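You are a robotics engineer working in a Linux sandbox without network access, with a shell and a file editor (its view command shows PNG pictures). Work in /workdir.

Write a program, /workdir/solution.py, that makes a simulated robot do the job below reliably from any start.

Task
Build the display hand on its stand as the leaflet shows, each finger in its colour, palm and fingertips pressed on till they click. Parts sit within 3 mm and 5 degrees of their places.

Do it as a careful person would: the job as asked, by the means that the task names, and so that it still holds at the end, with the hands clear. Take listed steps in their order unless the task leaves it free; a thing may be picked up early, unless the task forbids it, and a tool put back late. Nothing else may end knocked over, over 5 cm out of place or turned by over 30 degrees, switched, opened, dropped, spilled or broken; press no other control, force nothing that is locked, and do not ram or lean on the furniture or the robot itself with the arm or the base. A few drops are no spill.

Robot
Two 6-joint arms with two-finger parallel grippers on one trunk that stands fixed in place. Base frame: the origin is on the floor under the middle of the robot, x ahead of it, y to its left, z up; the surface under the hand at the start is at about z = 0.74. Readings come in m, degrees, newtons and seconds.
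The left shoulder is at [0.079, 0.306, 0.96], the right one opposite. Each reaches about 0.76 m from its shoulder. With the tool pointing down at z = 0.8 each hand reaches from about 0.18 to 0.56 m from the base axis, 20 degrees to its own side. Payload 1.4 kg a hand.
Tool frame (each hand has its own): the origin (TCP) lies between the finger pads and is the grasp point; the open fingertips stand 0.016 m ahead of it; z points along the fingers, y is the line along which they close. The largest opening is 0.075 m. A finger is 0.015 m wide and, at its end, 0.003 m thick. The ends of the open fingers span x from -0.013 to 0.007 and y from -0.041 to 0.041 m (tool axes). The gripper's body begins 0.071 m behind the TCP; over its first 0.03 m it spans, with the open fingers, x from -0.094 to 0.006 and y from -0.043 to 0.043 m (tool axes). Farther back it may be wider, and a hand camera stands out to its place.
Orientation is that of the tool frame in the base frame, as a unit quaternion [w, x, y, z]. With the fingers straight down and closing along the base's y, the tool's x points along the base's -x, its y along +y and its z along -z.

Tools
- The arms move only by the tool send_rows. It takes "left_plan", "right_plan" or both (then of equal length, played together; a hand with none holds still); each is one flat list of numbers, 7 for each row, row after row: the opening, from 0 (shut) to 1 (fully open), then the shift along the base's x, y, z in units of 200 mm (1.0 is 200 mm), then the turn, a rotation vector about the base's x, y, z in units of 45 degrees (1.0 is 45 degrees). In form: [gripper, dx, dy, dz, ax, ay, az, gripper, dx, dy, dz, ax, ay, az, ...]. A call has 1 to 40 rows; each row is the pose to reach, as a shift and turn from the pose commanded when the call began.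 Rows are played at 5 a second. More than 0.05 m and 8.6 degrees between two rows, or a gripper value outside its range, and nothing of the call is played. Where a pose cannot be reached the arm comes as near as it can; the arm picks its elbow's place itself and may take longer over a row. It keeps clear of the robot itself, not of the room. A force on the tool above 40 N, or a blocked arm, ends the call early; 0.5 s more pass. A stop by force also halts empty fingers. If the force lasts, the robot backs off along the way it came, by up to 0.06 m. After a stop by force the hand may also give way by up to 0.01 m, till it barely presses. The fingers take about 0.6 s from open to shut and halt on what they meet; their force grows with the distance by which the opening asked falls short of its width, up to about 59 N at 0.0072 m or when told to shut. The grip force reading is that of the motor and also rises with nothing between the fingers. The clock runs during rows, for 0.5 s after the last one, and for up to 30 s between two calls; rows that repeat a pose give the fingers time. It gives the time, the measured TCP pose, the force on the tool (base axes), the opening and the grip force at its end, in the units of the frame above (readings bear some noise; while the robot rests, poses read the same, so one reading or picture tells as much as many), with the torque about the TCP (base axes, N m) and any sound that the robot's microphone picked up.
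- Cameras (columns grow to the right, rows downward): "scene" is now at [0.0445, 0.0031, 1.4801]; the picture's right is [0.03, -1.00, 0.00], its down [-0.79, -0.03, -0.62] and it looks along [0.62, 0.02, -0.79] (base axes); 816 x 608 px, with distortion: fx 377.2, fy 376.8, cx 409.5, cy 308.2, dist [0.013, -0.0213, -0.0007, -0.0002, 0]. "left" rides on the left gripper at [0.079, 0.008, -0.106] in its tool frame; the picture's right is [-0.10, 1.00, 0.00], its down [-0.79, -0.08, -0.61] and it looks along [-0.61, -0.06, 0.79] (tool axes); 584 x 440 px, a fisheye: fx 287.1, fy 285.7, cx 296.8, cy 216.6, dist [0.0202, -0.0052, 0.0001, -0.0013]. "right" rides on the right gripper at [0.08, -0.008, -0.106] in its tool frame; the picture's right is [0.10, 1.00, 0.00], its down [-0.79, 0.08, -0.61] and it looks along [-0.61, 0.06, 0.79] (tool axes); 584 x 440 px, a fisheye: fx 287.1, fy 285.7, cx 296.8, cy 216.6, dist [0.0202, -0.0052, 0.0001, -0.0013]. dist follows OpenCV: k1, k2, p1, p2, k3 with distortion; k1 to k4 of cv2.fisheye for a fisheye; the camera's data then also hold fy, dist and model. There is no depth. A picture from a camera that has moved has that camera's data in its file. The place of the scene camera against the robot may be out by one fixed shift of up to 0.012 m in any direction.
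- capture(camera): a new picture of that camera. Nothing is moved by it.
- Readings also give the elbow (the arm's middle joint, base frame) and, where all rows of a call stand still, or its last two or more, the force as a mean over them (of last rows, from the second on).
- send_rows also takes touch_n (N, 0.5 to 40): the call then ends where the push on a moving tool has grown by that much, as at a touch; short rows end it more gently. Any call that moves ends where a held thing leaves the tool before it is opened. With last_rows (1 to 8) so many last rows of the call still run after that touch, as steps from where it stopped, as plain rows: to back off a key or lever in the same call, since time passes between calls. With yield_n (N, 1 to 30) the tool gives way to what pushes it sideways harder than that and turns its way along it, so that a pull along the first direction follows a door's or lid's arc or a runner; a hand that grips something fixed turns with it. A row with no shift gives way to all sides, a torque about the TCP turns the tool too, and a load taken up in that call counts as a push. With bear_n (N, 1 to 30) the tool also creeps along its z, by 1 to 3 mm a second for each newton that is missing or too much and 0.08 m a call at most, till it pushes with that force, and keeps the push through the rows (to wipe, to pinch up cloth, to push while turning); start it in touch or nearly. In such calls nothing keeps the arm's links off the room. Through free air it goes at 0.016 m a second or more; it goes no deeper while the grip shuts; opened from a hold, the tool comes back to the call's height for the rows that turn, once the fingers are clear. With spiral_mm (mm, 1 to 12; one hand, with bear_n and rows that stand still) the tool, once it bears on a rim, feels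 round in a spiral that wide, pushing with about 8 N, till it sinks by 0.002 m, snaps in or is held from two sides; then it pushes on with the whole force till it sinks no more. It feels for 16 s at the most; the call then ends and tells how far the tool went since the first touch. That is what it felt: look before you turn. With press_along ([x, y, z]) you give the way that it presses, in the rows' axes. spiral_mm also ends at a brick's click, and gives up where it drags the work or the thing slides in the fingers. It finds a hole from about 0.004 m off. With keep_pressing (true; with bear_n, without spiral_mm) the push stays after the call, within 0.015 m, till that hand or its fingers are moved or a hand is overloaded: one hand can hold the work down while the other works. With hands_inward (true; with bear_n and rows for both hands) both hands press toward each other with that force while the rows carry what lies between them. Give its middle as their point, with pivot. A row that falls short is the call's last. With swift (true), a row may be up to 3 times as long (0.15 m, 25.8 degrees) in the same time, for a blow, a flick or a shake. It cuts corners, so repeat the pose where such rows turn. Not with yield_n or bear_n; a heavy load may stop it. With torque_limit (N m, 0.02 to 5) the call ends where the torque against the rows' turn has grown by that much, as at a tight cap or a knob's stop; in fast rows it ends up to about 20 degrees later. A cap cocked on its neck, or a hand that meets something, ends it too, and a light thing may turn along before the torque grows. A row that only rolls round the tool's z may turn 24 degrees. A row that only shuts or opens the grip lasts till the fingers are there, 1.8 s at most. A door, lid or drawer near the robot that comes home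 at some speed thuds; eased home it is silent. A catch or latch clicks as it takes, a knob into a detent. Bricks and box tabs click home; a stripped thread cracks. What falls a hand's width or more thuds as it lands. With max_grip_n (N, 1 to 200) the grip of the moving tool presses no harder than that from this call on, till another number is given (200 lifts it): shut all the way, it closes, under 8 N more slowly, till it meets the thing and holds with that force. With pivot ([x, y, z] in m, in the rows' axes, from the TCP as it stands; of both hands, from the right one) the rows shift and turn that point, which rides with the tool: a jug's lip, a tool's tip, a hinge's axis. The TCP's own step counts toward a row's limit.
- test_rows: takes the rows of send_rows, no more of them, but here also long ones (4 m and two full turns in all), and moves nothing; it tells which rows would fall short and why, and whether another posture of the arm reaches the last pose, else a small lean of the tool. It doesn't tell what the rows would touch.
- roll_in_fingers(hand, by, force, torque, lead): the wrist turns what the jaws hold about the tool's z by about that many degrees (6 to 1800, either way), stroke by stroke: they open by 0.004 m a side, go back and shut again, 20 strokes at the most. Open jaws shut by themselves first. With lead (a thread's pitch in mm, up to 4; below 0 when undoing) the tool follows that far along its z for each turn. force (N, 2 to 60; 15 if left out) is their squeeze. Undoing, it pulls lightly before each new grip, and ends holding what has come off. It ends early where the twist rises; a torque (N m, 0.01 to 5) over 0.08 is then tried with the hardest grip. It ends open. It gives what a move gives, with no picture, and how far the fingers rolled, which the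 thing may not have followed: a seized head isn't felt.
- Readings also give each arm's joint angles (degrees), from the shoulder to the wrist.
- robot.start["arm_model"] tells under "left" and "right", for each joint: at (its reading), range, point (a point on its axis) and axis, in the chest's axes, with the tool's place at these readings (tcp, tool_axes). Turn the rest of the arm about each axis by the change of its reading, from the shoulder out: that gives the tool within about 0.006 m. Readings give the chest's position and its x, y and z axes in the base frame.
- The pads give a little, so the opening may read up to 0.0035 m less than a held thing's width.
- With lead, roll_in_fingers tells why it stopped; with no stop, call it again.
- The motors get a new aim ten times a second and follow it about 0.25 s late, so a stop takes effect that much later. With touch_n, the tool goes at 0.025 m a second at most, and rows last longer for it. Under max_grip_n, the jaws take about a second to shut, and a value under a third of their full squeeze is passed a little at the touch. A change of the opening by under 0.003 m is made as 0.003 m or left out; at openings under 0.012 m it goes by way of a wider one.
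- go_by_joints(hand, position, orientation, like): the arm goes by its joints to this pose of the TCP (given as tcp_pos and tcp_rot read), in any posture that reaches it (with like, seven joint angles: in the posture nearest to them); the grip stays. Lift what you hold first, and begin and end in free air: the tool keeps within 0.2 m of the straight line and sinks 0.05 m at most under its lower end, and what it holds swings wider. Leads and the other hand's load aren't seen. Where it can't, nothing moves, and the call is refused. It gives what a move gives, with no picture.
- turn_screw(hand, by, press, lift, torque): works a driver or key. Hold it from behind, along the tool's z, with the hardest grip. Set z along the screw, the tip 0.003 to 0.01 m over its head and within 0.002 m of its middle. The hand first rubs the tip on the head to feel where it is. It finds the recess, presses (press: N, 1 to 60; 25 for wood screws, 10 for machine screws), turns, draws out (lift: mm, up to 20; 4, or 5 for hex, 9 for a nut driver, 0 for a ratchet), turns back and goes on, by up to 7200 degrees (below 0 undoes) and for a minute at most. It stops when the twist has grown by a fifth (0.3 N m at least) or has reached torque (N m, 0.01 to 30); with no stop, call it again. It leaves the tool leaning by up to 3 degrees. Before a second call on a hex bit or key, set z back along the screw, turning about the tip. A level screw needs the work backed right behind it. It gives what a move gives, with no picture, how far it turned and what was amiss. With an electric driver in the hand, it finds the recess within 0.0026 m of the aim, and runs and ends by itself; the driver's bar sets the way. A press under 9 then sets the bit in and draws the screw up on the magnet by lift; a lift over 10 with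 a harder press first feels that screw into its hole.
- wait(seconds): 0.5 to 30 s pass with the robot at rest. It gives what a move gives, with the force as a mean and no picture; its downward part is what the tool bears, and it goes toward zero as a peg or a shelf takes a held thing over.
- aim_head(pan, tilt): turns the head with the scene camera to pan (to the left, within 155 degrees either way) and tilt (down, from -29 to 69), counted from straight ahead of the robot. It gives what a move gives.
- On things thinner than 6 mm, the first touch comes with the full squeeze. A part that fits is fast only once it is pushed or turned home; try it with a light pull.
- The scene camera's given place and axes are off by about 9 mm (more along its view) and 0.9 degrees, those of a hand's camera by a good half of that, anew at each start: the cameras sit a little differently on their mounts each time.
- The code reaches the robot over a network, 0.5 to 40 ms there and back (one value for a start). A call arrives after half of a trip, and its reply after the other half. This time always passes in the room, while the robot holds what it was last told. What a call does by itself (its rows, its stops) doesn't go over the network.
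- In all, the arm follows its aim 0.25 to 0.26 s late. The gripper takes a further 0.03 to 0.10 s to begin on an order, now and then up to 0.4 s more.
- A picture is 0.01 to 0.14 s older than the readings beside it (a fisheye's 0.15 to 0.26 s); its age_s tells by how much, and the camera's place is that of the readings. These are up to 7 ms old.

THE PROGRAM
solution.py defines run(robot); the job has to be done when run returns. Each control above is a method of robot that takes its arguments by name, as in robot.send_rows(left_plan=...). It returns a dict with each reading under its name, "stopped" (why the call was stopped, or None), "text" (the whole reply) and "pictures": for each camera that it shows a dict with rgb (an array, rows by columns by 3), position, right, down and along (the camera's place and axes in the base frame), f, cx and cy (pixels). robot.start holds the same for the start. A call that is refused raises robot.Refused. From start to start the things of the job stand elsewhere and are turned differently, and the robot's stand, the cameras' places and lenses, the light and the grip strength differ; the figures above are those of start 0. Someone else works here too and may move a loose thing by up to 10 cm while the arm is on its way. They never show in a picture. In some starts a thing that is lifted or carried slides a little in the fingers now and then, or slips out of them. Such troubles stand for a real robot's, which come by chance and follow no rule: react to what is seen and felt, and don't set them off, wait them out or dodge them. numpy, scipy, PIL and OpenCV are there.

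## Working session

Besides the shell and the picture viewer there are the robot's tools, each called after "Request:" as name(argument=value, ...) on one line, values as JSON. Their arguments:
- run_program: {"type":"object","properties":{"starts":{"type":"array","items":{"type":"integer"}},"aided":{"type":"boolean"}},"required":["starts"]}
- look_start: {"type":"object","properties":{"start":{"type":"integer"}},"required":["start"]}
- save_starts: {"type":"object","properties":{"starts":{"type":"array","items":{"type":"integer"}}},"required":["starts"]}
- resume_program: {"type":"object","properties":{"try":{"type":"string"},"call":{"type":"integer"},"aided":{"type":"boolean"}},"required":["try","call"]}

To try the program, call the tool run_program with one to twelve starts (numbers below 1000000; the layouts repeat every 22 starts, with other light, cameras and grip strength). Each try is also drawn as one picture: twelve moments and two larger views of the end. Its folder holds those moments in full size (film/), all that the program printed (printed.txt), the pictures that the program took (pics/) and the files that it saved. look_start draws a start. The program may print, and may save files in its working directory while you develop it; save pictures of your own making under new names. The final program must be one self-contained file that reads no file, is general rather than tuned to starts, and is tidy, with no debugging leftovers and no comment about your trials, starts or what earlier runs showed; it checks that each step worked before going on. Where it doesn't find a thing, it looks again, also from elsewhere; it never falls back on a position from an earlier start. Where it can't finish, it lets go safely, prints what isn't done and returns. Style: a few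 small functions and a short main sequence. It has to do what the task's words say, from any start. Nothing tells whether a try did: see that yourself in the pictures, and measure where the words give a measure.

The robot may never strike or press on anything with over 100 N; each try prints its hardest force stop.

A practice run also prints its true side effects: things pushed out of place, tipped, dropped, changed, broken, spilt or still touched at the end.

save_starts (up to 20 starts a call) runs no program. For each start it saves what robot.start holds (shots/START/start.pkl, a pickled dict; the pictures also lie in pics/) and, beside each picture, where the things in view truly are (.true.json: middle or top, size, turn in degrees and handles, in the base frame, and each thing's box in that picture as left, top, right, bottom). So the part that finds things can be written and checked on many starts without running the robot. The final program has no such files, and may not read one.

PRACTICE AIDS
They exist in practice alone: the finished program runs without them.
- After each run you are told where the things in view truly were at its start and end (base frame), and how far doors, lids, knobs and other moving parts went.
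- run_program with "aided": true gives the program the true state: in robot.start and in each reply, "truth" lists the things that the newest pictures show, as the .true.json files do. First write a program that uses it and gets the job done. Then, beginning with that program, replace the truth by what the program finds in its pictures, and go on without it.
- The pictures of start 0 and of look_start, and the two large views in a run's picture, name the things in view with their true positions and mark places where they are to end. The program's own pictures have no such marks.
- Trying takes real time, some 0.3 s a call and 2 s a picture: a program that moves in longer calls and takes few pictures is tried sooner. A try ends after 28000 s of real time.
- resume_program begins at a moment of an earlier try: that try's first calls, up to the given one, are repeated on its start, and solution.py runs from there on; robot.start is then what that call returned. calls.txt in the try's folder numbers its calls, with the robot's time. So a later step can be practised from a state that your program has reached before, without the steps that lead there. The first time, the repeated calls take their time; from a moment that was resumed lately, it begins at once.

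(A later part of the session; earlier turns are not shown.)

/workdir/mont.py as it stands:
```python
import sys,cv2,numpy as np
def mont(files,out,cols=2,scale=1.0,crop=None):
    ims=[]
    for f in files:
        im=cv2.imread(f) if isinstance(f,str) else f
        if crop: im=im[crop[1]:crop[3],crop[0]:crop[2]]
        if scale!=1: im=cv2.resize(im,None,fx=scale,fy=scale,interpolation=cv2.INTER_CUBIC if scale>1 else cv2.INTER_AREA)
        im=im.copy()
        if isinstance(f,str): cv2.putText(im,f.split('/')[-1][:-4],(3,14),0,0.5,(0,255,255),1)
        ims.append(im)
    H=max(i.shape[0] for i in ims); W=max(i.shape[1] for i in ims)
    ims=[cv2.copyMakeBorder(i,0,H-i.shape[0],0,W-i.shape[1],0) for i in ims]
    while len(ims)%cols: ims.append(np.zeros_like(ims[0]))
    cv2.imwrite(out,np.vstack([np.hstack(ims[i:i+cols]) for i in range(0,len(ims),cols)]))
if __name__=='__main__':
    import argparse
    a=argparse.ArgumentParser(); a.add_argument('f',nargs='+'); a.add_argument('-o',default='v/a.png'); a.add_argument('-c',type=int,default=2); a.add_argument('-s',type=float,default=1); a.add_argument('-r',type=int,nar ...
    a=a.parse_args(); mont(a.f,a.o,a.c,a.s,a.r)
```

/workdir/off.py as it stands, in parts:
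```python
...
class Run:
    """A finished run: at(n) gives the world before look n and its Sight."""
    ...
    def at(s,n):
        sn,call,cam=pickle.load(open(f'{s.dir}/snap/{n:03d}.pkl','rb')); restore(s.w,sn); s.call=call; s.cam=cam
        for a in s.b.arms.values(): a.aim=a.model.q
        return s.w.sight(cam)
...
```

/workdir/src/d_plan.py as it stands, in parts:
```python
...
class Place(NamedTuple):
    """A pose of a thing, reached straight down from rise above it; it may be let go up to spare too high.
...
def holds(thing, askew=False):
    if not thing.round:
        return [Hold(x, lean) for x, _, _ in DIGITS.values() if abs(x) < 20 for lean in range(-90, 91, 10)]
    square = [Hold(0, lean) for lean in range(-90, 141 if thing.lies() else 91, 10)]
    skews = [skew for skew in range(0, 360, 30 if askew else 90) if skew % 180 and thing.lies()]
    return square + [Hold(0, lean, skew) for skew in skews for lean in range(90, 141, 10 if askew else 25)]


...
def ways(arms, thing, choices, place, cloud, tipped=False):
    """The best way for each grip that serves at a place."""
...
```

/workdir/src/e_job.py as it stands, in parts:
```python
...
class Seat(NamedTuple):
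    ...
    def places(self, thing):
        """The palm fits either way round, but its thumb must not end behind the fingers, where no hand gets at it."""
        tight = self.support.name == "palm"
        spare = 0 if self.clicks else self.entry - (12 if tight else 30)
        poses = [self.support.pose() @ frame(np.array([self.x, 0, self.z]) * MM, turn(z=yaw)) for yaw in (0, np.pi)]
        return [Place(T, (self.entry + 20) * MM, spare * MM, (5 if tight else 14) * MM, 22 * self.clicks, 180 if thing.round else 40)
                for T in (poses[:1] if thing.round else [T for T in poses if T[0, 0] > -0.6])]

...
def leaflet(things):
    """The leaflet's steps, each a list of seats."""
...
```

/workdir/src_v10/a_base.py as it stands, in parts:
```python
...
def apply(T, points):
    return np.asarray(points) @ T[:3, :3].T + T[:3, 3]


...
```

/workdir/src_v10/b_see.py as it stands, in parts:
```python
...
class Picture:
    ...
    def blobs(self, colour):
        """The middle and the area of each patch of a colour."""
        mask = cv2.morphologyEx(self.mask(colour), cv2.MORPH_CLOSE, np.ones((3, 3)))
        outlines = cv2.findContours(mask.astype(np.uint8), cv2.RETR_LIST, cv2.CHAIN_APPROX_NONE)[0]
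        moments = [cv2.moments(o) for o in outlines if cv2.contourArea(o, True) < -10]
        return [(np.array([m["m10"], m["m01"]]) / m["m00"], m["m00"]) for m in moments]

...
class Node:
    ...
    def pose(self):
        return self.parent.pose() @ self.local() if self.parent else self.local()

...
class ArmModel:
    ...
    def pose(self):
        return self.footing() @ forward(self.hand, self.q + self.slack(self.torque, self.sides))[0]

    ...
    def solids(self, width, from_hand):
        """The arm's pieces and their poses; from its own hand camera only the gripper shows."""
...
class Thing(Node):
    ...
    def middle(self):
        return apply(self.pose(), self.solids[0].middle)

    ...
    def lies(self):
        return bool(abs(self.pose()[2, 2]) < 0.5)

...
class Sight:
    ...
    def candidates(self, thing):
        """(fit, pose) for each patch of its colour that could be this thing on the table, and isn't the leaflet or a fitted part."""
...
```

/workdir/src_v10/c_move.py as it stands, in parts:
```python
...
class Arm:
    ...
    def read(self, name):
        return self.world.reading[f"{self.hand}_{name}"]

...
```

```bash
cd /workdir && cat > t60.py <<'EOF'
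exec(open('off.py').read())
r=Run('053_start182'); s=r.at(10); w=r.w; b=r.b
th=w.things['cuff']; arms=list(b.arms.values())
print(th.pose().round(3), th.lies(), th.known, th.lost)
print(w.things['stand'].pose().round(3))
cloud=w.cloud(th)
print(len(ways(arms,th,holds(th),Place(th.pose()),cloud)))
print(len(ways(arms,th,holds(th),Place(th.pose()),np.zeros((0,3)))))
seat=leaflet(w.things)[0][0]
for g in seat.places(th): print(len(ways(arms,th,holds(th),g,cloud)),len(ways(arms,th,holds(th),g,np.zeros((0,3)))))
for t in w.things.values(): print(t.name,t.middle().round(3),t.known,t.lost,t.pose()[2,2].round(2))
print(w.fixtures.min(0),w.fixtures.max(0))
EOF
OMP_NUM_THREADS=1 python3 t60.py; cat src/b_see.py
```

```text
[[ 1.    0.04  0.    0.45]
 [-0.04  1.    0.    0.21]
 [ 0.    0.    1.    0.74]
 [ 0.    0.    0.    1.  ]] False True False
[[ 1.    0.01  0.    0.72]
 [-0.01  1.    0.   -0.73]
 [ 0.    0.    1.    0.74]
 [ 0.    0.    0.    1.  ]]
9
9
0 0
stand [ 0.72 -0.73  0.75] True False 1.0
cuff [0.45 0.21 0.75] True False 1.0
wrist ring [ 0.34 -0.04  0.75] True False 1.0
palm [ 0.56 -0.14  0.78] True False 1.0
long orange segment [ 0.3  -0.23  0.76] True False 1.0
long red segment [ 0.35 -0.12  0.76] True False 1.0
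short red segment [0.4  0.3  0.75] True False 1.0
long yellow segment [ 0.53 -0.32  0.76] True False 1.0
short yellow segment [0.39 0.4  0.75] True False 1.0
long green segment [0.56 0.34 0.76] True False 1.0
short green segment [ 0.62 -0.07  0.75] True False 1.0
long purple segment [ 0.48 -0.12  0.75] True False 1.0
short purple segment [0.28 0.04 0.75] True False 1.0
fingertip 1 [ 0.41 -0.25  0.75] True False 0.0
fingertip 2 [0.34 0.07 0.75] True False 0.0
fingertip 3 [ 0.45 -0.21  0.75] True False 0.0
fingertip 4 [0.35 0.27 0.75] True False 0.0
fingertip 5 [ 0.28 -0.12  0.75] True False 0.0
[0.67 0.1  0.74] [0.94 0.7  0.99]


# ---------------------------------------------------------------- pictures

WOOD = np.array([215.0, 160, 115])
GAMMA = 1.4
# colour: (range of hue, least saturation, how far outside the true outline its edge shows in px)
COLOURS = {"red": ((-12, 15), 0.68, 0), "orange": ((15, 30), 0.74, 0), "yellow": ((30, 52), 0.72, 0),
           "green": ((75, 135), 0.45, 0), "teal": ((155, 187), 0.45, -0.2), "blue": ((190, 222), 0.45, -0.22),
           "purple": ((255, 335), 0.38, 0), "white": (None, None, -0.1), "dark": (None, None, -0.15)}


def white_balance(rgb):
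    """The gains that give the table's wood its standard colour."""
    pixels = rgb[::3, ::3].reshape(-1, 3) + 1.0
    r, g, b = pixels.T
    wood = (r > 90) & (r > 1.08 * g) & (g > 1.02 * b) & (r < 1.9 * g) & (r < 3.2 * b) & (r > 1.3 * b) & (r < 254)
    return (WOOD / np.median(pixels[wood], 0) if wood.sum() > 500 else np.ones(3)).astype(np.float32)


def sample(image, uv):
    uv = uv.astype(np.float32)
    return cv2.remap(image, uv[..., 0], uv[..., 1], cv2.INTER_LINEAR, borderMode=cv2.BORDER_REPLICATE)


class Picture:
    """One picture with its lens. Points are given in the camera's axes."""

    def __init__(self, shot, gain):
        self.fisheye, self.k = shot["model"] == "fisheye", np.array(shot["dist"], float)
        self.focal, self.centre = np.array([shot["f"], shot["fy"]]), np.array([shot["cx"], shot["cy"]])
        self.size = np.array(shot["rgb"].shape[1::-1])
        self.rgb = shot["rgb"] * gain / np.float32(255)
        self.linear = self.rgb ** np.float32(GAMMA)
        self.hsv = cv2.split(cv2.cvtColor(cv2.GaussianBlur(self.rgb, (0, 0), 0.7), cv2.COLOR_RGB2HSV))
        self.masks = {}

    def pixels(self, X):
        k = self.k
        if self.fisheye:
            r = np.hypot(X[..., 0], X[..., 1]) + 1e-12
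            angle = np.arctan2(r, X[..., 2])
            a = np.minimum(angle ** 2, 1.8)
            scale = angle * (1 + a * (k[0] + a * (k[1] + a * (k[2] + a * k[3])))) / r
            return X[..., :2] * scale[..., None] * self.focal + self.centre
        m = X[..., :2] / X[..., 2:]
        a = np.minimum((m * m).sum(-1, keepdims=True), 2.2)
        skew = 2 * m * (m @ k[[3, 2]])[..., None] + a * k[[3, 2]]
        return (m * (1 + a * (k[0] + a * (k[1] + a * k[4]))) + skew) * self.focal + self.centre

    def rays(self, uv):
        m = (uv - self.centre) / self.focal
        for _ in range(5):
            r = np.linalg.norm(m, axis=-1, keepdims=True) + 1e-12
            ray = np.concatenate([m / r * np.sin(r), np.cos(r)] if self.fisheye else [m, np.ones_like(r)], -1)
            m = m + (uv - self.pixels(ray)) / self.focal
        return unit(ray)

    def slopes(self, X, normals):
        """How far the pixels of X move along their normals for each twist of the thing."""
        moved = self.pixels(X + 1e-5 * np.eye(3)[:, None]) - self.pixels(X)
        g = (moved * normals).sum(-1).T / 1e-5
        return np.hstack([g, np.cross(X, g)])

    def shows(self, uv):
        inside = ((uv > 5) & (uv < self.size - 6)).all(-1)
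        return inside & (np.linalg.norm(uv - self.centre, axis=-1) < (290 if self.fisheye else np.inf))

    def mask(self, colour, lax=False):
        """Where a colour shows; if lax, also where it may show in shade or sheen."""
        if (colour, lax) not in self.masks:
            hue, saturation, value = self.hsv
            if colour == "dark":
                mask = (value < 0.45) & (saturation * value < 0.16)
            elif colour == "white":
                mask = (value > 0.42 - 0.12 * lax) * np.clip((0.42 - saturation) / 0.14, 0, 1)
            elif colour == "wood":
                mask = (hue > 12) & (hue < 42) & (saturation > 0.25) & (saturation < 0.72) & (value > 0.35)
            else:
                (low, high), least, _ = COLOURS[colour]
                wider, paler, darkest = (6, 0.05, 0.12) if high < 60 else (25, 0.25, 0.06)
                mask = (hue - low + wider * lax) % 360 < high - low + 2 * wider * lax
                mask = mask & (saturation > least - paler * lax) & (value > darkest) | (value < 0.08) & (lax and colour == "blue")
            self.masks[colour, lax] = mask.astype(np.float32)
        return self.masks[colour, lax]

    def blobs(self, colour):
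        """The middle and the area of each patch of a colour."""
        mask = cv2.morphologyEx(self.mask(colour), cv2.MORPH_CLOSE, np.ones((3, 3)))
        outlines = cv2.findContours(mask.astype(np.uint8), cv2.RETR_LIST, cv2.CHAIN_APPROX_NONE)[0]
        moments = [cv2.moments(o) for o in outlines if cv2.contourArea(o, True) < -10]
        return [(np.array([m["m10"], m["m01"]]) / m["m00"], m["m00"]) for m in moments]

    def outline(self, corners):
        """Points along the outline of a convex piece, their pixels and their outward normals."""
        ahead = unit(corners.mean(0))
        depth = corners @ ahead
        if depth.min() < 0.005 or ahead[2] < 0.3:
            return np.zeros((0, 3)), np.zeros((0, 2)), np.zeros((0, 2))
        right = unit(np.array([ahead[2], 0, -ahead[0]]))
        flat = corners @ np.array([right, np.cross(ahead, right)]).T / depth[:, None] * self.focal[0]
        start = cv2.convexHull(flat.astype(np.float32), returnPoints=False)[:, 0]
        end = np.roll(start, -1)
        run = np.r_[0, np.cumsum(np.linalg.norm(flat[end] - flat[start], axis=1) + 1e-9)]
        count = int(np.clip(run[-1] / 2.5, 20, 200))
        at = np.interp((np.arange(count) + 0.5) / count * run[-1], run, np.arange(len(run)))
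        first, last = corners[start[at.astype(int)]], corners[end[at.astype(int)]]
        return self.along(first + (last - first) * (at % 1)[:, None], last - first)

    def along(self, X, tangents):
        uv = self.pixels(X)
        return X, uv, unit(self.pixels(X + 1e-4 * unit(tangents)) - uv)[:, ::-1] * (1, -1)

    def match(self, colour, uv, normals, reach):
        """The shift at which an outline best holds a colour and has none of it outside, and how well."""
        step = max(1, reach / 14)
        shifts = np.mgrid[-reach:reach + 0.1:step, -reach:reach + 0.1:step].reshape(2, -1).T
        band = np.clip(np.ptp(uv, axis=0).max() / 12, 1.5, 3 + step) * normals
        at, masks = uv + shifts[:, None], (self.mask(colour), self.mask(colour, lax=True))
        scores = np.maximum(*((sample(mask, at - band) - sample(mask, at + band)).mean(1) for mask in masks))
        near = scores >= scores.max() - 0.03
        near &= np.linalg.norm(shifts - shifts[scores.argmax()], axis=1) <= 3 * step
        return scores.max(), shifts[near].mean(0)

    def edges(self, colour, uv, normals, reach):
        """How far out along each normal the edge of a colour lies; nan where there is none."""
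        t = np.arange(-reach - 2, reach + 2.01, 0.5)
        line = uv[:, None] + normals[:, None] * t[:, None]
        profile, member = sample(self.linear, line), sample(self.mask(colour), line)
        inner = (profile * member[..., None]).sum((0, 1)) / (member.sum() + 1e-9)
        outer = profile[:, -2:].mean(1)
        contrast = unit(inner + 1e-9) * (colour != "dark") - outer / np.sqrt((outer ** 2).sum(1, keepdims=True) + 0.01)
        level = (profile * unit(contrast + 1e-9)[:, None]).sum(2)
        fall = cv2.filter2D(level, -1, np.array([[1, 2, 2, 0, -2, -2, -1]]) / 5)[:, 3:-3]
        crests = fall[:, 1:-1] * (fall[:, 1:-1] >= np.maximum(fall[:, :-2], fall[:, 2:]))
        k = (crests * (1 - 0.4 * (t[4:-4] / (reach + 0.5)) ** 2)).argmax(1) + 1
        rows = np.arange(len(k))
        before, peak, after = fall[rows, k - 1], fall[rows, k], fall[rows, k + 1]
        offset = t[k + 3] + np.clip((before - after) / np.minimum(before - 2 * peak + after, -1e-9) / 4, -0.5, 0.5)
        held = sample(self.mask(colour, lax=True), uv[:, None] + normals[:, None] * (offset[:, None] - (2, 3))[..., None]).max(1)
        sound = (crests[rows, k - 1] > 0.02) & (held > 0.4)
        return np.where(sound, offset - COLOURS[colour][2], np.nan)


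# ---------------------------------------------------------------- the filter

class Belief:
    """Mean and covariance of the small corrections to all poses and to the arms' models."""

    def __init__(self):
        self.x, self.P = np.zeros(0), np.zeros((0, 0))

    def block(self, spread):
        first = len(self.x)
        self.x, self.P = np.pad(self.x, (0, len(spread))), np.pad(self.P, (0, len(spread)))
        self.fade(slice(first, len(self.x)), 0, spread)
        return slice(first, len(self.x))

    def state(self):
        return self.x.copy(), self.P.copy()

    def fade(self, block, keep, spread):
        """Keeps a share of what is known of a block and adds noise to it."""
        self.x[block] *= keep
        self.P[block] *= keep
        self.P[:, block] *= keep
        self.P[block, block] += np.diag(np.square(spread))

    def fuse(self, prior, H, b):
        """One Gauss-Newton step from a prior, with evidence H, b linearised at the present mean."""
        x, P = prior
        used = np.flatnonzero(np.diag(H))
        H = H[np.ix_(used, used)]
        gain = np.linalg.solve(np.eye(len(used)) + H @ P[np.ix_(used, used)], H @ P[used])
        P = P - P[:, used] @ gain
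        self.P = (P + P.T) / 2
        self.x = x + self.P[:, used] @ (b[used] + H @ (self.x - x)[used])


class Node:
    """A frame that rides on a parent, or on the room; the filter corrects it about a pivot."""

    def __init__(self, belief):
        self.belief, self.block = belief, belief.block(np.zeros(6))
        self.parent, self.pivot, self.rest = None, np.eye(4), np.eye(4)

    def put(self, parent, T, spread, pivot=None):
        """Sets the frame anew in its parent's axes; spread is in mm and degrees."""
        self.parent, self.pivot = parent, frame(T[:3, 3] if pivot is None else pivot)
        self.rest = inverse(self.pivot) @ T
        self.loosen(spread, keep=0)

    def loosen(self, spread, keep=1):
        self.belief.fade(self.block, keep, np.multiply(spread, [MM] * 3 + [DEG] * 3))

    def local(self):
        x = self.belief.x[self.block]
        return self.pivot @ frame(x[:3], turn(*x[3:])) @ self.rest

    def pose(self):
        return self.parent.pose() @ self.local() if self.parent else self.local()

    def twists(self):
        """The frame's twist in the room for each of the filter's corrections."""
        J = self.parent.twists() if self.parent else np.zeros((6, len(self.belief.x)))
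        pivot = self.pivot @ frame(self.belief.x[self.block][:3])
        J[:, self.block] = adjoint(self.parent.pose() @ pivot if self.parent else pivot)
        return J


class ArmModel:
    """Where a tool truly is: its readings corrected for the base, joint offsets, flex, play and a passing rest."""
    FLEX = np.radians([0, 0.04, 0.02, 0.5, 0.7, 0])
    REST = np.radians([0.08, 0.06, 0.06, 0.12, 0.12, 0.15])

    def __init__(self, belief, hand, q):
        self.belief, self.hand, self.q, self.sides = belief, hand, q, np.zeros(6)
        self.base = belief.block([10 * MM] * 3 + [1 * DEG] * 2)
        self.errors = belief.block(np.r_[[2 * DEG] * 6, np.radians([0, 0.08, 0.1, 0.3, 0.5, 0.5]), [0.15 * DEG] * 6, self.REST])
        self.moved_to(q)

    def moved_to(self, q):
        keep = 0.9 * np.exp(-np.linalg.norm(q - self.q) / 0.4)
        self.belief.fade(slice(self.errors.stop - 6, self.errors.stop), keep, self.REST * np.sqrt(1 - keep ** 2))
        self.q, self.torque, self.sides = q, gravity_torque(self.hand, q), self.sides_at(q)

    def came_from(self, q):
        """Notes the way by which the joints made the last stretch to their readings."""
        now, self.q = self.q, q
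        self.q, self.sides = now, self.sides_at(now)

    def sides_at(self, q):
        """On which side of its play each joint lies: where gravity holds it, else behind its last motion."""
        trailing = np.clip(self.sides - (q - self.q) / (0.15 * DEG), -1, 1)
        return np.clip(trailing + gravity_torque(self.hand, q) / 0.08, -1, 1)

    def slack(self, torque, sides):
        offset, flex, play, rest = self.belief.x[self.errors].reshape(4, 6)
        return offset + (self.FLEX + flex) * torque + play * sides + rest

    def footing(self):
        x, at = self.belief.x[self.base], shoulder(self.hand)
        return frame(at + x[:3], turn(*x[3:])) @ frame(-at)

    def pose(self):
        return self.footing() @ forward(self.hand, self.q + self.slack(self.torque, self.sides))[0]

    def twists(self):
        _, points, axes = forward(self.hand, self.q + self.slack(self.torque, self.sides))
        joints = adjoint(self.footing()) @ np.hstack([np.cross(points, axes), axes]).T
        J = np.zeros((6, len(self.belief.x)))
        J[:, self.base] = adjoint(frame(apply(self.footing(), shoulder(self.hand))))[:, :5]
        J[:, self.errors] = np.hstack([joints, joints * self.torque, joints * self.sides, joints])
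        return J

    def solids(self, width, from_hand):
        """The arm's pieces and their poses; from its own hand camera only the gripper shows."""
        T, points, _ = forward(self.hand, self.q + self.slack(self.torque, self.sides))
        placed = [(solid, T @ frame([0, side * width / 2, 0])) for side in (1, -1) for solid in FINGER_SOLIDS[side]]
        placed += [(solid, T) for solid in GRIPPER_SOLIDS[:1 if from_hand else None]]
        for link, a, b in zip([] if from_hand else LINK_SOLIDS, points[1:], points[2:]):
            placed.append((link, frame(a, turn(z=heading(b - a)) @ turn(y=np.arccos(unit(b - a)[2])))))
        return [(solid, self.footing() @ T) for solid, T in placed]

    def readings_for(self, T, exact=True):
        """The joint readings at which the tool is truly at T; None beyond the arm's length."""
        q = joints_for(self.hand, inverse(self.footing()) @ T)
        if q is None or not exact:
            return None if q is None else q - self.slack(0, 0)
< truncated lines 300-411 >
...era.pose()[:3, 3], [], self.solids_in_view()
        known = [thing for thing in self.things if thing.known and not thing.lost and thing not in ignored]
        for thing in sorted(known, key=lambda t: np.linalg.norm(t.middle() - eye) / t.solids[0].reach):
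            T, J = self.relative(thing)
            X, uv, normals, share = self.contour(thing, T, solids)
            if share < 0.3 or len(uv) < 12 or np.linalg.norm(T[:3, 3]) > (0.55 if self.picture.fisheye else 2):
                continue
            if share > 0.7:
                self.expected.add(thing)
            G = self.picture.slopes(np.tile(X.mean(0), (2, 1)), np.eye(2)) @ J
            doubt = np.sqrt(np.linalg.eigvalsh(G @ self.belief.P @ G.T)[1])
            score, shift = self.picture.match(self.colour(thing), uv, normals, np.clip(3.5 * doubt, 2, 60))
            if score > (0.55 if doubt > 3 else 0.4) and (share > 0.55 or doubt < 3):
                found.append(thing)
                if doubt > 1:
                    weight = (1 + 0.015 * np.ptp(uv, axis=0).max()) ** -2
                    self.belief.fuse((self.belief.x, self.belief.P), weight * G.T @ G, weight * G.T @ shift)
                    solids = self.solids_in_view()
        return found

    def evidence(self, colour, X, uv, normals, reach):
        """What the edges near an outline say of its twist, allowing for an unknown blur and shift; and their fit."""
        offsets = self.picture.edges(colour, uv, normals, reach)
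        trust = np.where((apply(self.camera.pose(), X)[:, 2] < TABLE + 3 * MM) & (colour == "dark"), 0.2, 1)
        weights = trust * np.nan_to_num(1 / (1 + (offsets / (0.4 * reach)) ** 2) ** 2)
        A = np.hstack([self.picture.slopes(X, normals), normals, np.ones((len(X), 1))])
        weighted = A.T * weights / 0.5 ** 2
        H, b = weighted @ A + np.diag([0] * 6 + [0.2 ** -2] * 3), weighted @ np.nan_to_num(offsets)
        K = H[:6, 6:] @ np.linalg.inv(H[6:, 6:])
        return H[:6, :6] - K @ H[6:, :6], b[:6] - K @ b[6:], weights.sum() / trust.sum()

    def sight_closely(self, things, prior, reaches=(5, 3, 2, 2)):
        for reach in reaches:
            H, b, solids, self.fits = np.zeros_like(prior[1]), np.zeros_like(prior[0]), self.solids_in_view(), {}
            for thing in things:
                T, J = self.relative(thing)
                X, uv, normals, _ = self.contour(thing, T, solids)
                if len(uv) >= 10:
                    Ht, bt, self.fits[thing] = self.evidence(self.colour(thing), X, uv, normals, reach)
                    H, b = H + J.T @ Ht @ J, b + J.T @ bt
            self.belief.fuse(prior, H, b)

    def try_pose(self, thing, T, solids):
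        """Slides and spins a pose on the table till its outline lies on the picture's edges; fitted parts go with the stand."""
        view = inverse(self.camera.pose())
        shift = view @ T @ inverse(view @ thing.pose())
        solids = [(other, solid, shift @ S if other and other.bearer() is thing else S) for other, solid, S in solids]
        for reach in (4, 3, 2, 2):
            X, uv, normals, share = self.contour(thing, view @ T, solids)
            if share < 0.55 or len(uv) < 10:
                return 0, T
            H, b, fit = self.evidence(thing.colour, X, uv, normals, reach)
            pivot = frame(apply(T, thing.solids[0].middle))
            J = adjoint(view @ pivot)[:, [0, 1, 2, 5]]
            x = np.linalg.solve(J.T @ H @ J + np.diag([1e4, 1e4, 1e5, 30]), J.T @ b)
            T = pivot @ frame(x[:3], turn(z=x[3])) @ inverse(pivot) @ T
        return fit if sample(self.picture.mask("wood"), uv[None] + 4 * normals).mean() > 0.4 else 0, T

    def candidates(self, thing):
        """(fit, pose) for each patch of its colour that could be this thing on the table, and isn't the leaflet or a fitted part."""
        camera, solids = self.camera.pose(), self.solids_in_view()
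        rests, out = thing.resting_poses(), []
        if thing.name == "stand" and thing.known:
            rests = [T for T in rests if T[:3, 0] @ thing.pose()[:3, 0] > 0]
        elsewhere = self.world.cloud(*(other for other in self.things if other.parent is None or other.bearer() is thing)) - camera[:3, 3]
        for middle, area in self.picture.blobs(thing.colour):
            ray = camera[:3, :3] @ self.picture.rays(middle)
            span = (TABLE + thing.height / 2 - camera[2, 3]) / min(ray[2], -1e-3)
            spot, size = camera[:3, 3] + span * ray, thing.solids[0].reach / span * self.picture.focal[0]
            if not (0.25 < area / size ** 2 < 8 and 0.1 < spot[0] < 0.9 and abs(spot[1]) < 0.75):
                continue
            if np.linalg.norm(np.cross(elsewhere, ray), axis=1).min(initial=1) < 8 * MM:
                continue
            guesses = []
            for rest in rests:
                T = frame(np.r_[spot[:2], 0]) @ rest
                _, uv, normals, share = self.contour(thing, inverse(camera) @ T, [])
                if share > 0.55:
                    score, shift = self.picture.match(thing.colour, uv, normals, np.ceil(0.3 * size))
                    ray = camera[:3, :3] @ self.picture.rays(middle + shift)
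                    moved = camera[:3, 3] + (spot[2] - camera[2, 3]) / ray[2] * ray
                    guesses.append((score, frame(moved - spot) @ T))
            guesses = sorted((g for g in guesses if g[0] > 0.4), key=lambda g: -g[0])[:6]
            out += sorted((self.try_pose(thing, T, solids) for _, T in guesses), key=lambda c: -c[0])[:1]
        return out

    def recover(self, missing):
        """Gives patches that nothing explains to the missing things that they fit best."""
        offers = [(fit, thing, T) for thing in missing for fit, T in self.candidates(thing)
                  if fit > (0.8 if self.picture.fisheye and not thing.round else 0.55)]
        near = lambda thing, T: 0.1 * min(np.linalg.norm((thing.pose() - T)[:2, 3]), 0.2) / 0.2 * thing.known
        found = []
        for fit, thing, T in sorted(offers, key=lambda o: near(*o[1:]) - o[0]):
            spot = apply(T, thing.solids[0].middle)
            if thing.name == "stand" and thing.known and np.linalg.norm(thing.middle() - spot) > 0.15:
                continue
            if thing not in found and all(np.linalg.norm(other.middle() - spot) > 0.75 * (other.radius + thing.radius)
                                          for other in self.things if other.known and not other.lost and other.bearer() is not thing):
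                T[2, 3] = TABLE - (thing.solids[0].corners @ T[2, :3]).min()
                thing.lay(T, 20)
                found.append(thing)
        return found

    def reconsider(self, thing):
        """Tries the other ways in which a round thing may lie."""
        spot, solids = frame(thing.middle() * (1, 1, 0)), self.solids_in_view()
        tried = [self.try_pose(thing, T, solids) for T in [thing.pose()] + [spot @ T for T in thing.resting_poses()[::3]]]
        scores = [fit - np.linalg.norm(apply(T, thing.solids[0].middle) - thing.middle()) / 0.05 for fit, T in tried]
        fit, T = tried[np.argmax(scores)]
        if fit > 0.6 and max(scores) > scores[0] + 0.1:
            thing.lay(T, 3)
        return fit > 0.6

    def sight_all(self, state, shifted=(), ignored=()):
        """Corrects the filter from a state, allowing for some things to have shifted; gives those that show."""
        self.belief.x, self.belief.P = state[0].copy(), state[1].copy()
        for thing in shifted:
            thing.unsettle(4)
        prior, found = self.belief.state(), self.sight_roughly(ignored)
        self.sight_closely(found, prior)
        return found

    def misfits(self, least):
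        return {thing for thing in self.things if self.fits.get(thing, thing not in self.expected) < least}

    def study(self):
        """Corrects the filter by all that shows, looks for what is missing, and tells how well each thing fits."""
        state = self.belief.state()
        found, doubtful = self.sight_all(state), self.misfits(0.45)
        if doubtful:
            bearers = {t.bearer() for t in doubtful} - {t.bearer() for t, fit in self.fits.items() if fit > 0.6}
            found = self.sight_all(state, doubtful | bearers)
            ignored = self.misfits(0.45) | self.misfits(0.6) & doubtful
            self.sight_all(state, doubtful - ignored | bearers & {t.bearer() for t in doubtful - ignored}, ignored)
        fits, again = self.fits, []
        for thing in self.things:
            if thing.parent is None and thing in map(Thing.bearer, self.expected):
                if thing in found and thing.may_have_toppled and fits.get(thing, 0) < 0.75 and self.reconsider(thing):
                    again.append(thing)
                thing.lost = thing not in map(Thing.bearer, [*fits, *again])
        again += self.recover([thing for thing in self.things if thing.lost or not thing.known])
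        for thing in found:
            thing.lost = False
        self.sight_closely(again, self.belief.state(), (3, 2))
        self.fits = {**fits, **self.fits}
        for thing in self.fits:
            thing.unsettle(0.1)
        return self.fits

    def upright_card(self):
        """Points over the leaflet, whose foot is the lower edge of a large white patch at the back."""
        mask = cv2.morphologyEx((self.picture.mask("white") > 0.5).astype(np.uint8), cv2.MORPH_CLOSE, np.ones((5, 5)))
        cv2.drawContours(mask, cv2.findContours(mask, cv2.RETR_EXTERNAL, cv2.CHAIN_APPROX_SIMPLE)[0], -1, 1, -1)
        mask = cv2.morphologyEx(mask, cv2.MORPH_OPEN, np.ones((61, 31)))
        camera = self.camera.pose()
        rays = self.picture.rays(np.argwhere(mask[:-1, ::4] > mask[1:, ::4])[:, ::-1] * (4.0, 1)) @ camera[:3, :3].T
        feet = camera[:3, 3] + rays * (TABLE - camera[2, 3]) / rays[:, 2:]
        feet = feet[(feet[:, 0] > 0.55) & (feet[:, 0] < 0.95) & (abs(feet[:, 1]) < 0.7)]
        return (feet[:, None] + np.arange(0, 0.26, 0.01)[:, None] * UP).reshape(-1, 3)

    def measure_mount(self):
        """Sets a hand camera's place on its gripper anew by the outline of the two open fingers, and tells how well that fits."""
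        self.camera.loosen([5, 5, 5, 0.3, 0.3, 0.3], keep=0)
        at, width = np.arange(0.1, len(FINGER) - 1, 0.125), self.world.reading[self.camera.parent.hand + "_width"]
        steps = np.diff(FINGER, axis=0)[at.astype(int)]
        points = (FINGER[at.astype(int)] + steps * (at % 1)[:, None]) * MM + (0, width / 2, 0)
        points, steps = np.vstack([points, points * (1, -1, 1)]), np.vstack([-steps, steps * (1, -1, 1)])
        prior, view = self.belief.state(), inverse(self.camera.local())
        X, _, normals = self.picture.along(apply(view, points), steps @ view[:3, :3].T)
        shifts = np.mgrid[-16:17:2, -16:17:2, -20:21:2].reshape(3, -1).T * MM
        uv = self.picture.pixels(X[::2] - (shifts @ view[:3, :3].T)[:, None])
        light = np.minimum(cv2.GaussianBlur(self.picture.hsv[2], (0, 0), 1.5), 0.6)
        scores = (sample(light, uv + 3 * normals[::2]) - sample(light, uv - 3 * normals[::2])).mean(1)
        self.belief.x[self.camera.block][:3] += shifts[(scores - 0.4 * np.linalg.norm(shifts, axis=1)).argmax()]
        for reach in (5, 3, 2, 2):
            view = inverse(self.camera.local())
            H, b, fit = self.evidence("dark", *self.picture.along(apply(view, points), steps @ view[:3, :3].T), reach)
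            J = adjoint(inverse(self.camera.pose())) @ (self.camera.parent.twists() - self.camera.twists())
            self.belief.fuse(prior, J.T @ H @ J, J.T @ b)
        return fit


def kit(belief):
    """All things of the job, by name."""
    things = [Thing(belief, "stand", "dark", STAND_SHAPE), Thing(belief, "cuff", "teal", CUFF_SHAPE),
              Thing(belief, "wrist ring", "dark", RING_SHAPE), Thing(belief, "palm", "white", PALM_SHAPE)]
    for colour, (_, _, lengths) in DIGITS.items():
        things += [Thing(belief, f"{kind} {colour} segment", colour, [bead(diameter, length, 2)])
                   for kind, diameter, length in zip(("long", "short"), (20.8, 19.05), lengths)]
    things += [Thing(belief, f"fingertip {n + 1}", "blue", TIP_SHAPE) for n in range(len(DIGITS))]
    return {thing.name: thing for thing in things}


def tool_reading(reading, hand):
    w, x, y, z = reading[hand + "_tcp_rot"]
    return frame(reading[hand + "_tcp_pos"], Rotation.from_quat([x, y, z, w]).as_matrix())


def joint_reading(reading, hand):
    """The joint angles, sharpened by the finer reading of the tool's position."""
    sign = -SIDE[hand]
    q = np.radians(np.delete(reading[hand + "_joint angles"], 2) - (0, 0, 0, 0, 90, 0)) * (sign, 1, 1, 1, sign, sign)
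    T, points, axes = forward(hand, q)
    J = np.cross(axes, T[:3, 3] - points).T
    return q + J.T @ np.linalg.solve(J @ J.T + 0.02 * np.eye(3), reading[hand + "_tcp_pos"] - T[:3, 3])


def camera_reading(shot):
    U, _, V = np.linalg.svd(np.array([shot["right"], shot["down"], shot["along"]]).T)
    return frame(shot["position"], U @ V)


class World:
    """All that is known of the things, the arms and the cameras."""

    def __init__(self, robot):
        self.robot, self.belief = robot, Belief()
        self.reading = start = robot.start
        shots = start["pictures"]
        self.things, self.fixtures = kit(self.belief), np.zeros((0, 3))
        self.gains = {name: white_balance(shot["rgb"]) for name, shot in shots.items()}
        self.cameras = {name: Node(self.belief) for name in shots}
        self.cameras["scene"].put(None, camera_reading(shots["scene"]), [10, 10, 10, 0.7, 0.7, 0.7])
        self.arms = {hand: ArmModel(self.belief, hand, joint_reading(start, hand)) for hand in SIDE}
        for hand, arm in self.arms.items():
            self.cameras[hand].put(arm, inverse(tool_reading(start, hand)) @ camera_reading(shots[hand]), 0)

    def take(self, reading):
        self.reading = reading
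        for hand, arm in self.arms.items():
            q = joint_reading(reading, hand)
            if abs(q - arm.q).max() > 0.05 * DEG:
                arm.moved_to(q)

    def loose(self):
        """The parts that are still on the table."""
        return [thing for thing in self.things.values() if thing.parent is None and thing.name != "stand"]

    def cloud(self, *without):
        """Points all over the things that the arms have to keep clear of."""
        return np.vstack([self.fixtures] + [apply(t.pose(), t.skin) for t in self.things.values() if t.known and t not in without])

    def look(self, name):
        return self.sight(name).study()

    def sight(self, name):
        shot = self.robot.capture(camera=name)["pictures"][name]
        view = inverse(self.cameras[name].pose())
        screens = [(solid, view @ T) for hand, arm in self.arms.items() for solid, T in arm.solids(self.reading[hand + "_width"], hand == name)]
        return Sight(self, Picture(shot, self.gains[name]), self.cameras[name], screens)
```

```bash
cd /workdir && python3 mont.py runs/053_start182/see/00[1-9].jpg -c 3 -s 0.7 -o v/a.png; sed -n 296,415p src/b_see.py
```

```text
    def lies(self):
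        return bool(abs(self.pose()[2, 2]) < 0.5)

    def resting_poses(self):
        """The ways it can lie on the table with its middle over the origin."""
        yaws = np.arange(0, 360, 15 if self.round else 6) * DEG
        turns = [np.eye(3)] if self.round else [turn(z=yaw) for yaw in yaws]
        if self.round and self.may_lie:
            turns += [turn(z=yaw) @ turn(y=np.pi / 2) for yaw in yaws]
        middle, corners = self.solids[0].middle, self.solids[0].corners
        return [frame(np.r_[-(R @ middle)[:2], TABLE - (corners @ R[2]).min()], R) for R in turns]

    def stop_poses(self):
        """The ways to set it down between two grips: upright, or lying if it lies now."""
        poses = self.resting_poses()
        return poses[:1] + poses[1::3] * self.lies() if self.round else poses[::5]

    def unsettle(self, mm):
        """Allows for its having slid by some mm: on the table, on its pin or between the fingers."""
        if self.parent is None:
            spins = min(mm * 0.04 / self.solids[0].reach, 10) * (not self.round or self.lies())
            self.loosen([mm, mm, 0, 0, 0, spins])
        elif isinstance(self.parent, Thing):
            self.loosen(np.multiply(mm, [0.1, 0.1, 1, 0.1, 0.1, 0 if self.round else 0.5]))
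        else:
            self.loosen(np.multiply(mm, [1, 0.1, 1, 0.2, 2, 0.2] if self.round else [1, 0.1, 1, 0.7, 2, 0.7]))

    def lay(self, T, spread=10):
        """Takes it to rest on the table at about T."""
        self.put(None, T, [0, 0, 0.1, 0, 0, 0], apply(T, self.solids[0].middle))
        self.unsettle(spread)
        self.known, self.lost, self.may_have_toppled = True, False, self.round and self.may_lie

    def drop(self):
        """Takes it to have fallen to somewhere on the table."""
        self.lay(frame(self.middle() * (1, 1, 0)) @ self.resting_poses()[0])
        self.lost = True


class Sight:
    """Finds the things in one picture and corrects the filter by their outlines."""

    def __init__(self, world, picture, camera, screens):
        self.world, self.belief, self.things = world, world.belief, list(world.things.values())
        self.picture, self.camera, self.screens = picture, camera, screens
        self.fits, self.expected = {}, set()

    def colour(self, thing):
        """Seen from below, a held fingertip lies in the gripper's shade."""
        shaded = thing.colour == "blue" and thing.parent is self.camera.parent and thing.middle()[2] > self.camera.pose()[2, 3]
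        return "dark" if shaded else thing.colour

    def solids_in_view(self):
        view = inverse(self.camera.pose())
        placed = [(thing, view @ thing.pose()) for thing in self.things if thing.known and not thing.lost]
        return [(thing, solid, T) for thing, T in placed for solid in thing.solids] + [(None, *s) for s in self.screens]

    def contour(self, thing, T, solids):
        """The unhidden part of a thing's outline at T, and what share of the whole that is."""
        pieces = [(s, self.picture.outline(apply(T, s.corners))) for s in thing.solids if not s.shiny]
        X, uv, normals = (np.vstack(column) for column in zip(*(piece for _, piece in pieces)))
        owner = np.concatenate([np.full(len(piece[0]), thing.solids.index(s)) for s, piece in pieces])
        seen, outer = self.picture.shows(uv), np.ones(len(uv), bool)
        if seen.any():
            rays, depth = self.picture.rays(uv + 2 * normals), np.linalg.norm(X, axis=1)
            for index, solid in enumerate(thing.solids if not thing.round else []):
                outer &= (owner == index) | np.isinf(solid.entered_at(inverse(T)[:3, 3], rays @ T[:3, :3]))
            nearest, alike = np.full(len(uv), np.inf), np.zeros(len(uv), bool)
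            for other, solid, S in solids:
                middle = apply(S, solid.middle)
                if other is not thing and (middle @ middle - (rays @ middle).max() ** 2) < solid.reach ** 2:
                    entry = solid.entered_at(inverse(S)[:3, 3], rays @ S[:3, :3])
                    colour = "white" if solid.shiny else other.colour if other else "dark"
                    alike[entry < nearest], nearest = colour == self.colour(thing), np.minimum(nearest, entry)
            seen &= ~alike & (nearest > depth + 1 * MM)
        seen &= outer
        return X[seen], uv[seen], normals[seen], seen.sum() / max(outer.sum(), 1)

    def relative(self, thing):
        view = inverse(self.camera.pose())
        return view @ thing.pose(), adjoint(view) @ (thing.twists() - self.camera.twists())

    def sight_roughly(self, ignored):
        """Looks for each thing, the largest first, as far around its place as the filter leaves open."""
        eye, found, solids = self.camera.pose()[:3, 3], [], self.solids_in_view()
        known = [thing for thing in self.things if thing.known and not thing.lost and thing not in ignored]
        for thing in sorted(known, key=lambda t: np.linalg.norm(t.middle() - eye) / t.solids[0].reach):
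            T, J = self.relative(thing)
            X, uv, normals, share = self.contour(thing, T, solids)
            if share < 0.3 or len(uv) < 12 or np.linalg.norm(T[:3, 3]) > (0.55 if self.picture.fisheye else 2):
                continue
            if share > 0.7:
                self.expected.add(thing)
            G = self.picture.slopes(np.tile(X.mean(0), (2, 1)), np.eye(2)) @ J
            doubt = np.sqrt(np.linalg.eigvalsh(G @ self.belief.P @ G.T)[1])
            score, shift = self.picture.match(self.colour(thing), uv, normals, np.clip(3.5 * doubt, 2, 60))
            if score > (0.55 if doubt > 3 else 0.4) and (share > 0.55 or doubt < 3):
                found.append(thing)
                if doubt > 1:
                    weight = (1 + 0.015 * np.ptp(uv, axis=0).max()) ** -2
                    self.belief.fuse((self.belief.x, self.belief.P), weight * G.T @ G, weight * G.T @ shift)
                    solids = self.solids_in_view()
        return found

    def evidence(self, colour, X, uv, normals, reach):
        """What the edges near an outline say of its twist, allowing for an unknown blur and shift; and their fit."""
        offsets = self.picture.edges(colour, uv, normals, reach)
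        trust = np.where((apply(self.camera.pose(), X)[:, 2] < TABLE + 3 * MM) & (colour == "dark"), 0.2, 1)
        weights = trust * np.nan_to_num(1 / (1 + (offsets / (0.4 * reach)) ** 2) ** 2)
        A = np.hstack([self.picture.slopes(X, normals), normals, np.ones((len(X), 1))])
        weighted = A.T * weights / 0.5 ** 2
        H, b = weighted @ A + np.diag([0] * 6 + [0.2 ** -2] * 3), weighted @ np.nan_to_num(offsets)
        K = H[:6, 6:] @ np.linalg.inv(H[6:, 6:])
        return H[:6, :6] - K @ H[6:, :6], b[:6] - K @ b[6:], weights.sum() / trust.sum()

    def sight_closely(self, things, prior, reaches=(5, 3, 2, 2)):
        for reach in reaches:
            H, b, solids, self.fits = np.zeros_like(prior[1]), np.zeros_like(prior[0]), self.solids_in_view(), {}
            for thing in things:
```

View /workdir/runs/053_start182/see/001.jpg

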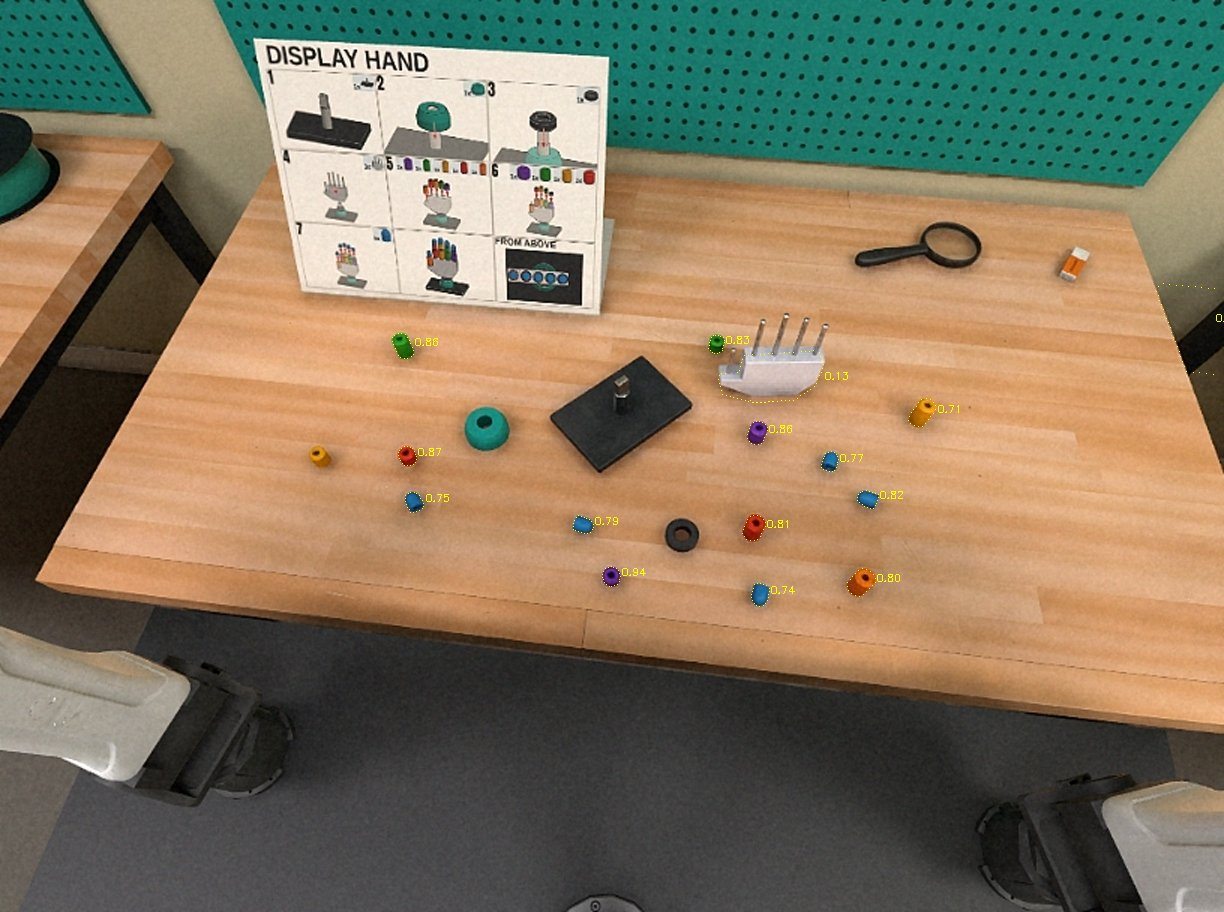

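```bash
cd /workdir && cat > t61.py <<'EOF'
exec(open('off.py').read())
r=Run('053_start182'); s=r.at(1); w=r.w
for n in ('stand','cuff','wrist ring','palm','short yellow segment'):
    th=w.things[n]
    print(n,[(round(f,2),apply(T,th.solids[0].middle).round(3)) for f,T in s.candidates(th)])
    print('  blobs',[(m.round(),a) for m,a in s.picture.blobs(th.colour) if a>100][:20])
tr=r.start['truth']
print(tr)
print(w.cameras['scene'].pose())
r2=r.at(10); print(w.cameras['scene'].pose(), w.belief.x[w.cameras['scene'].block])
EOF
OMP_NUM_THREADS=1 python3 t61.py
```

```text
stand [(np.float64(0.63), array([0.49, 0.05, 0.77])), (np.float64(0.63), array([ 0.73, -0.76,  0.75]))]
  blobs [(array([454., 356.]), 365.0), (array([413., 275.]), 3646.0), (array([298., 191.]), 163.5), (array([801., 223.]), 2947.5), (array([362., 184.]), 1629.5), (array([621., 165.]), 1256.0), (array([333., 487.]), 140100.5), (array([563., 110.]), 360.5), (array([362.,  81.]), 168.0), (array([219.,  87.]), 841.0), (array([273.,  41.]), 191.5), (array([199.,  37.]), 233.5), (array([27., 93.]), 1574.5)]
cuff [(np.float64(0.41), array([0.46, 0.22, 0.76]))]
  blobs [(array([324., 285.]), 568.5), (array([ 14., 124.]), 820.5), (array([289.,  77.]), 268.5), (array([562.,  48.]), 51406.0), (array([40., 40.]), 5537.0)]
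wrist ring [(np.float64(0.46), array([ 0.34, -0.04,  0.75]))]
  blobs [(array([454., 356.]), 365.0), (array([413., 275.]), 3646.0), (array([298., 191.]), 163.5), (array([801., 223.]), 2947.5), (array([362., 184.]), 1629.5), (array([621., 165.]), 1256.0), (array([333., 487.]), 140100.5), (array([563., 110.]), 360.5), (array([362.,  81.]), 168.0), (array([219.,  87.]), 841.0), (array([273.,  41.]), 191.5), (array([199.,  37.]), 233.5), (array([27., 93.]), 1574.5)]
palm [(np.float64(0.65), array([ 0.56, -0.14,  0.79]))]
  blobs [(array([779., 567.]), 4875.0), (array([ 56., 473.]), 7997.0), (array([516., 246.]), 1828.5), (array([569., 122.]), 149.0), (array([787., 149.]), 3134.0), (array([259., 103.]), 46974.5)]
short yellow segment [(np.float64(0.54), array([0.39, 0.42, 0.75])), (np.float64(0.35), array([ 0.54, -0.33,  0.75]))]
  blobs [(array([213., 304.]), 124.5), (array([614., 275.]), 198.0)]
[{'name': 'hand stand', 'centre': [0.493, 0.051, 0.777], 'size': [0.15, 0.1, 0.074], 'yaw': 136.0, 'tilt': 0, 'foot_top_z': [0.74, 0.814]}, {'name': 'cuff', 'centre': [0.448, 0.212, 0.752], 'size': [0.054, 0.054, 0.024], 'yaw': 66.0, 'tilt': 0, 'foot_top_z': [0.74, 0.764]}, {'name': 'wrist ring', 'centre': [0.336, -0.036, 0.747], 'size': [0.038, 0.038, 0.014], 'yaw': 174.0, 'tilt': 0, 'foot_top_z': [0.74, 0.754]}, {'name': 'long finger segment', 'centre': [0.3, -0.228, 0.757], 'size': [0.021, 0.021, 0.034], 'yaw': 94.0, 'tilt': 0, 'foot_top_z': [0.74, 0.774]}, {'name': 'long finger segment', 'centre': [0.351, -0.114, 0.755], 'size': [0.021, 0.021, 0.031], 'yaw': -161.0, 'tilt': 0, 'foot_top_z': [0.74, 0.771]}, {'name': 'short finger segment', 'centre': [0.399, 0.298, 0.749], 'size': [0.019, 0.019, 0.018], 'yaw': 156.0, 'tilt': 0, 'foot_top_z': [0.74, 0.758]}, {'name': 'long finger segment',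 'centre': [0.527, -0.313, 0.758], 'size': [0.021, 0.021, 0.036], 'yaw': 173.0, 'tilt': 0, 'foot_top_z': [0.74, 0.776]}, {'name': 'short finger segment', 'centre': [0.384, 0.4, 0.751], 'size': [0.019, 0.019, 0.022], 'yaw': 86.0, 'tilt': 0, 'foot_top_z': [0.74, 0.762]}, {'name': 'long finger segment', 'centre': [0.556, 0.346, 0.756], 'size': [0.021, 0.021, 0.032], 'yaw': -24.0, 'tilt': 0, 'foot_top_z': [0.74, 0.772]}, {'name': 'short finger segment', 'centre': [0.613, -0.061, 0.749], 'size': [0.019, 0.019, 0.019], 'yaw': -94.0, 'tilt': 0, 'foot_top_z': [0.74, 0.759]}, {'name': 'long finger segment', 'centre': [0.479, -0.116, 0.752], 'size': [0.021, 0.021, 0.025], 'yaw': -136.0, 'tilt': 0, 'foot_top_z': [0.74, 0.765]}, {'name': 'short finger segment', 'centre': [0.278, 0.037, 0.747], 'size': [0.019, 0.019, 0.015], 'yaw': -178.0, 'tilt': 0, 'foot_top_z': [0.74, 0.755]}, {'name': 'palm', 'centre': [0.555, -0.124, 0.809], 'size': [0.119, 0.025, 0.138], 'yaw': -82.0, 'tilt': 0, 'foot_top_z': [0.74, 0.879]}, {'name': 'fingertip', 'centre': [0.335, 0.075, 0.749], 'size': [0.018, 0.018, 0.021], 'yaw': -103.0, 'tilt': 90, 'foot_top_z': [0.74, 0.758]}, {'name': 'fingertip', 'centre': [0.453, -0.203, 0.749], 'size': [0.018, 0.018, 0.021], 'yaw': -15.0, 'tilt': 90, 'foot_top_z': [0.74, 0.758]}, {'name': 'fingertip', 'centre': [0.342, 0.275, 0.749], 'size': [0.018, 0.018, 0.021], 'yaw': 38.0, 'tilt': 90, 'foot_top_z': [0.74, 0.758]}]
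[[ 0.11 -0.87  0.48  0.03]
 [-0.99 -0.1   0.05  0.01]
 [ 0.   -0.49 -0.87  1.47]
 [ 0.    0.    0.    1.  ]]
[[ 0.11 -0.87  0.49  0.04]
 [-0.99 -0.1   0.06  0.  ]
 [-0.   -0.49 -0.87  1.44]
 [ 0.    0.    0.    1.  ]] [ 0.01 -0.01 -0.03  0.   -0.    0.  ]
```

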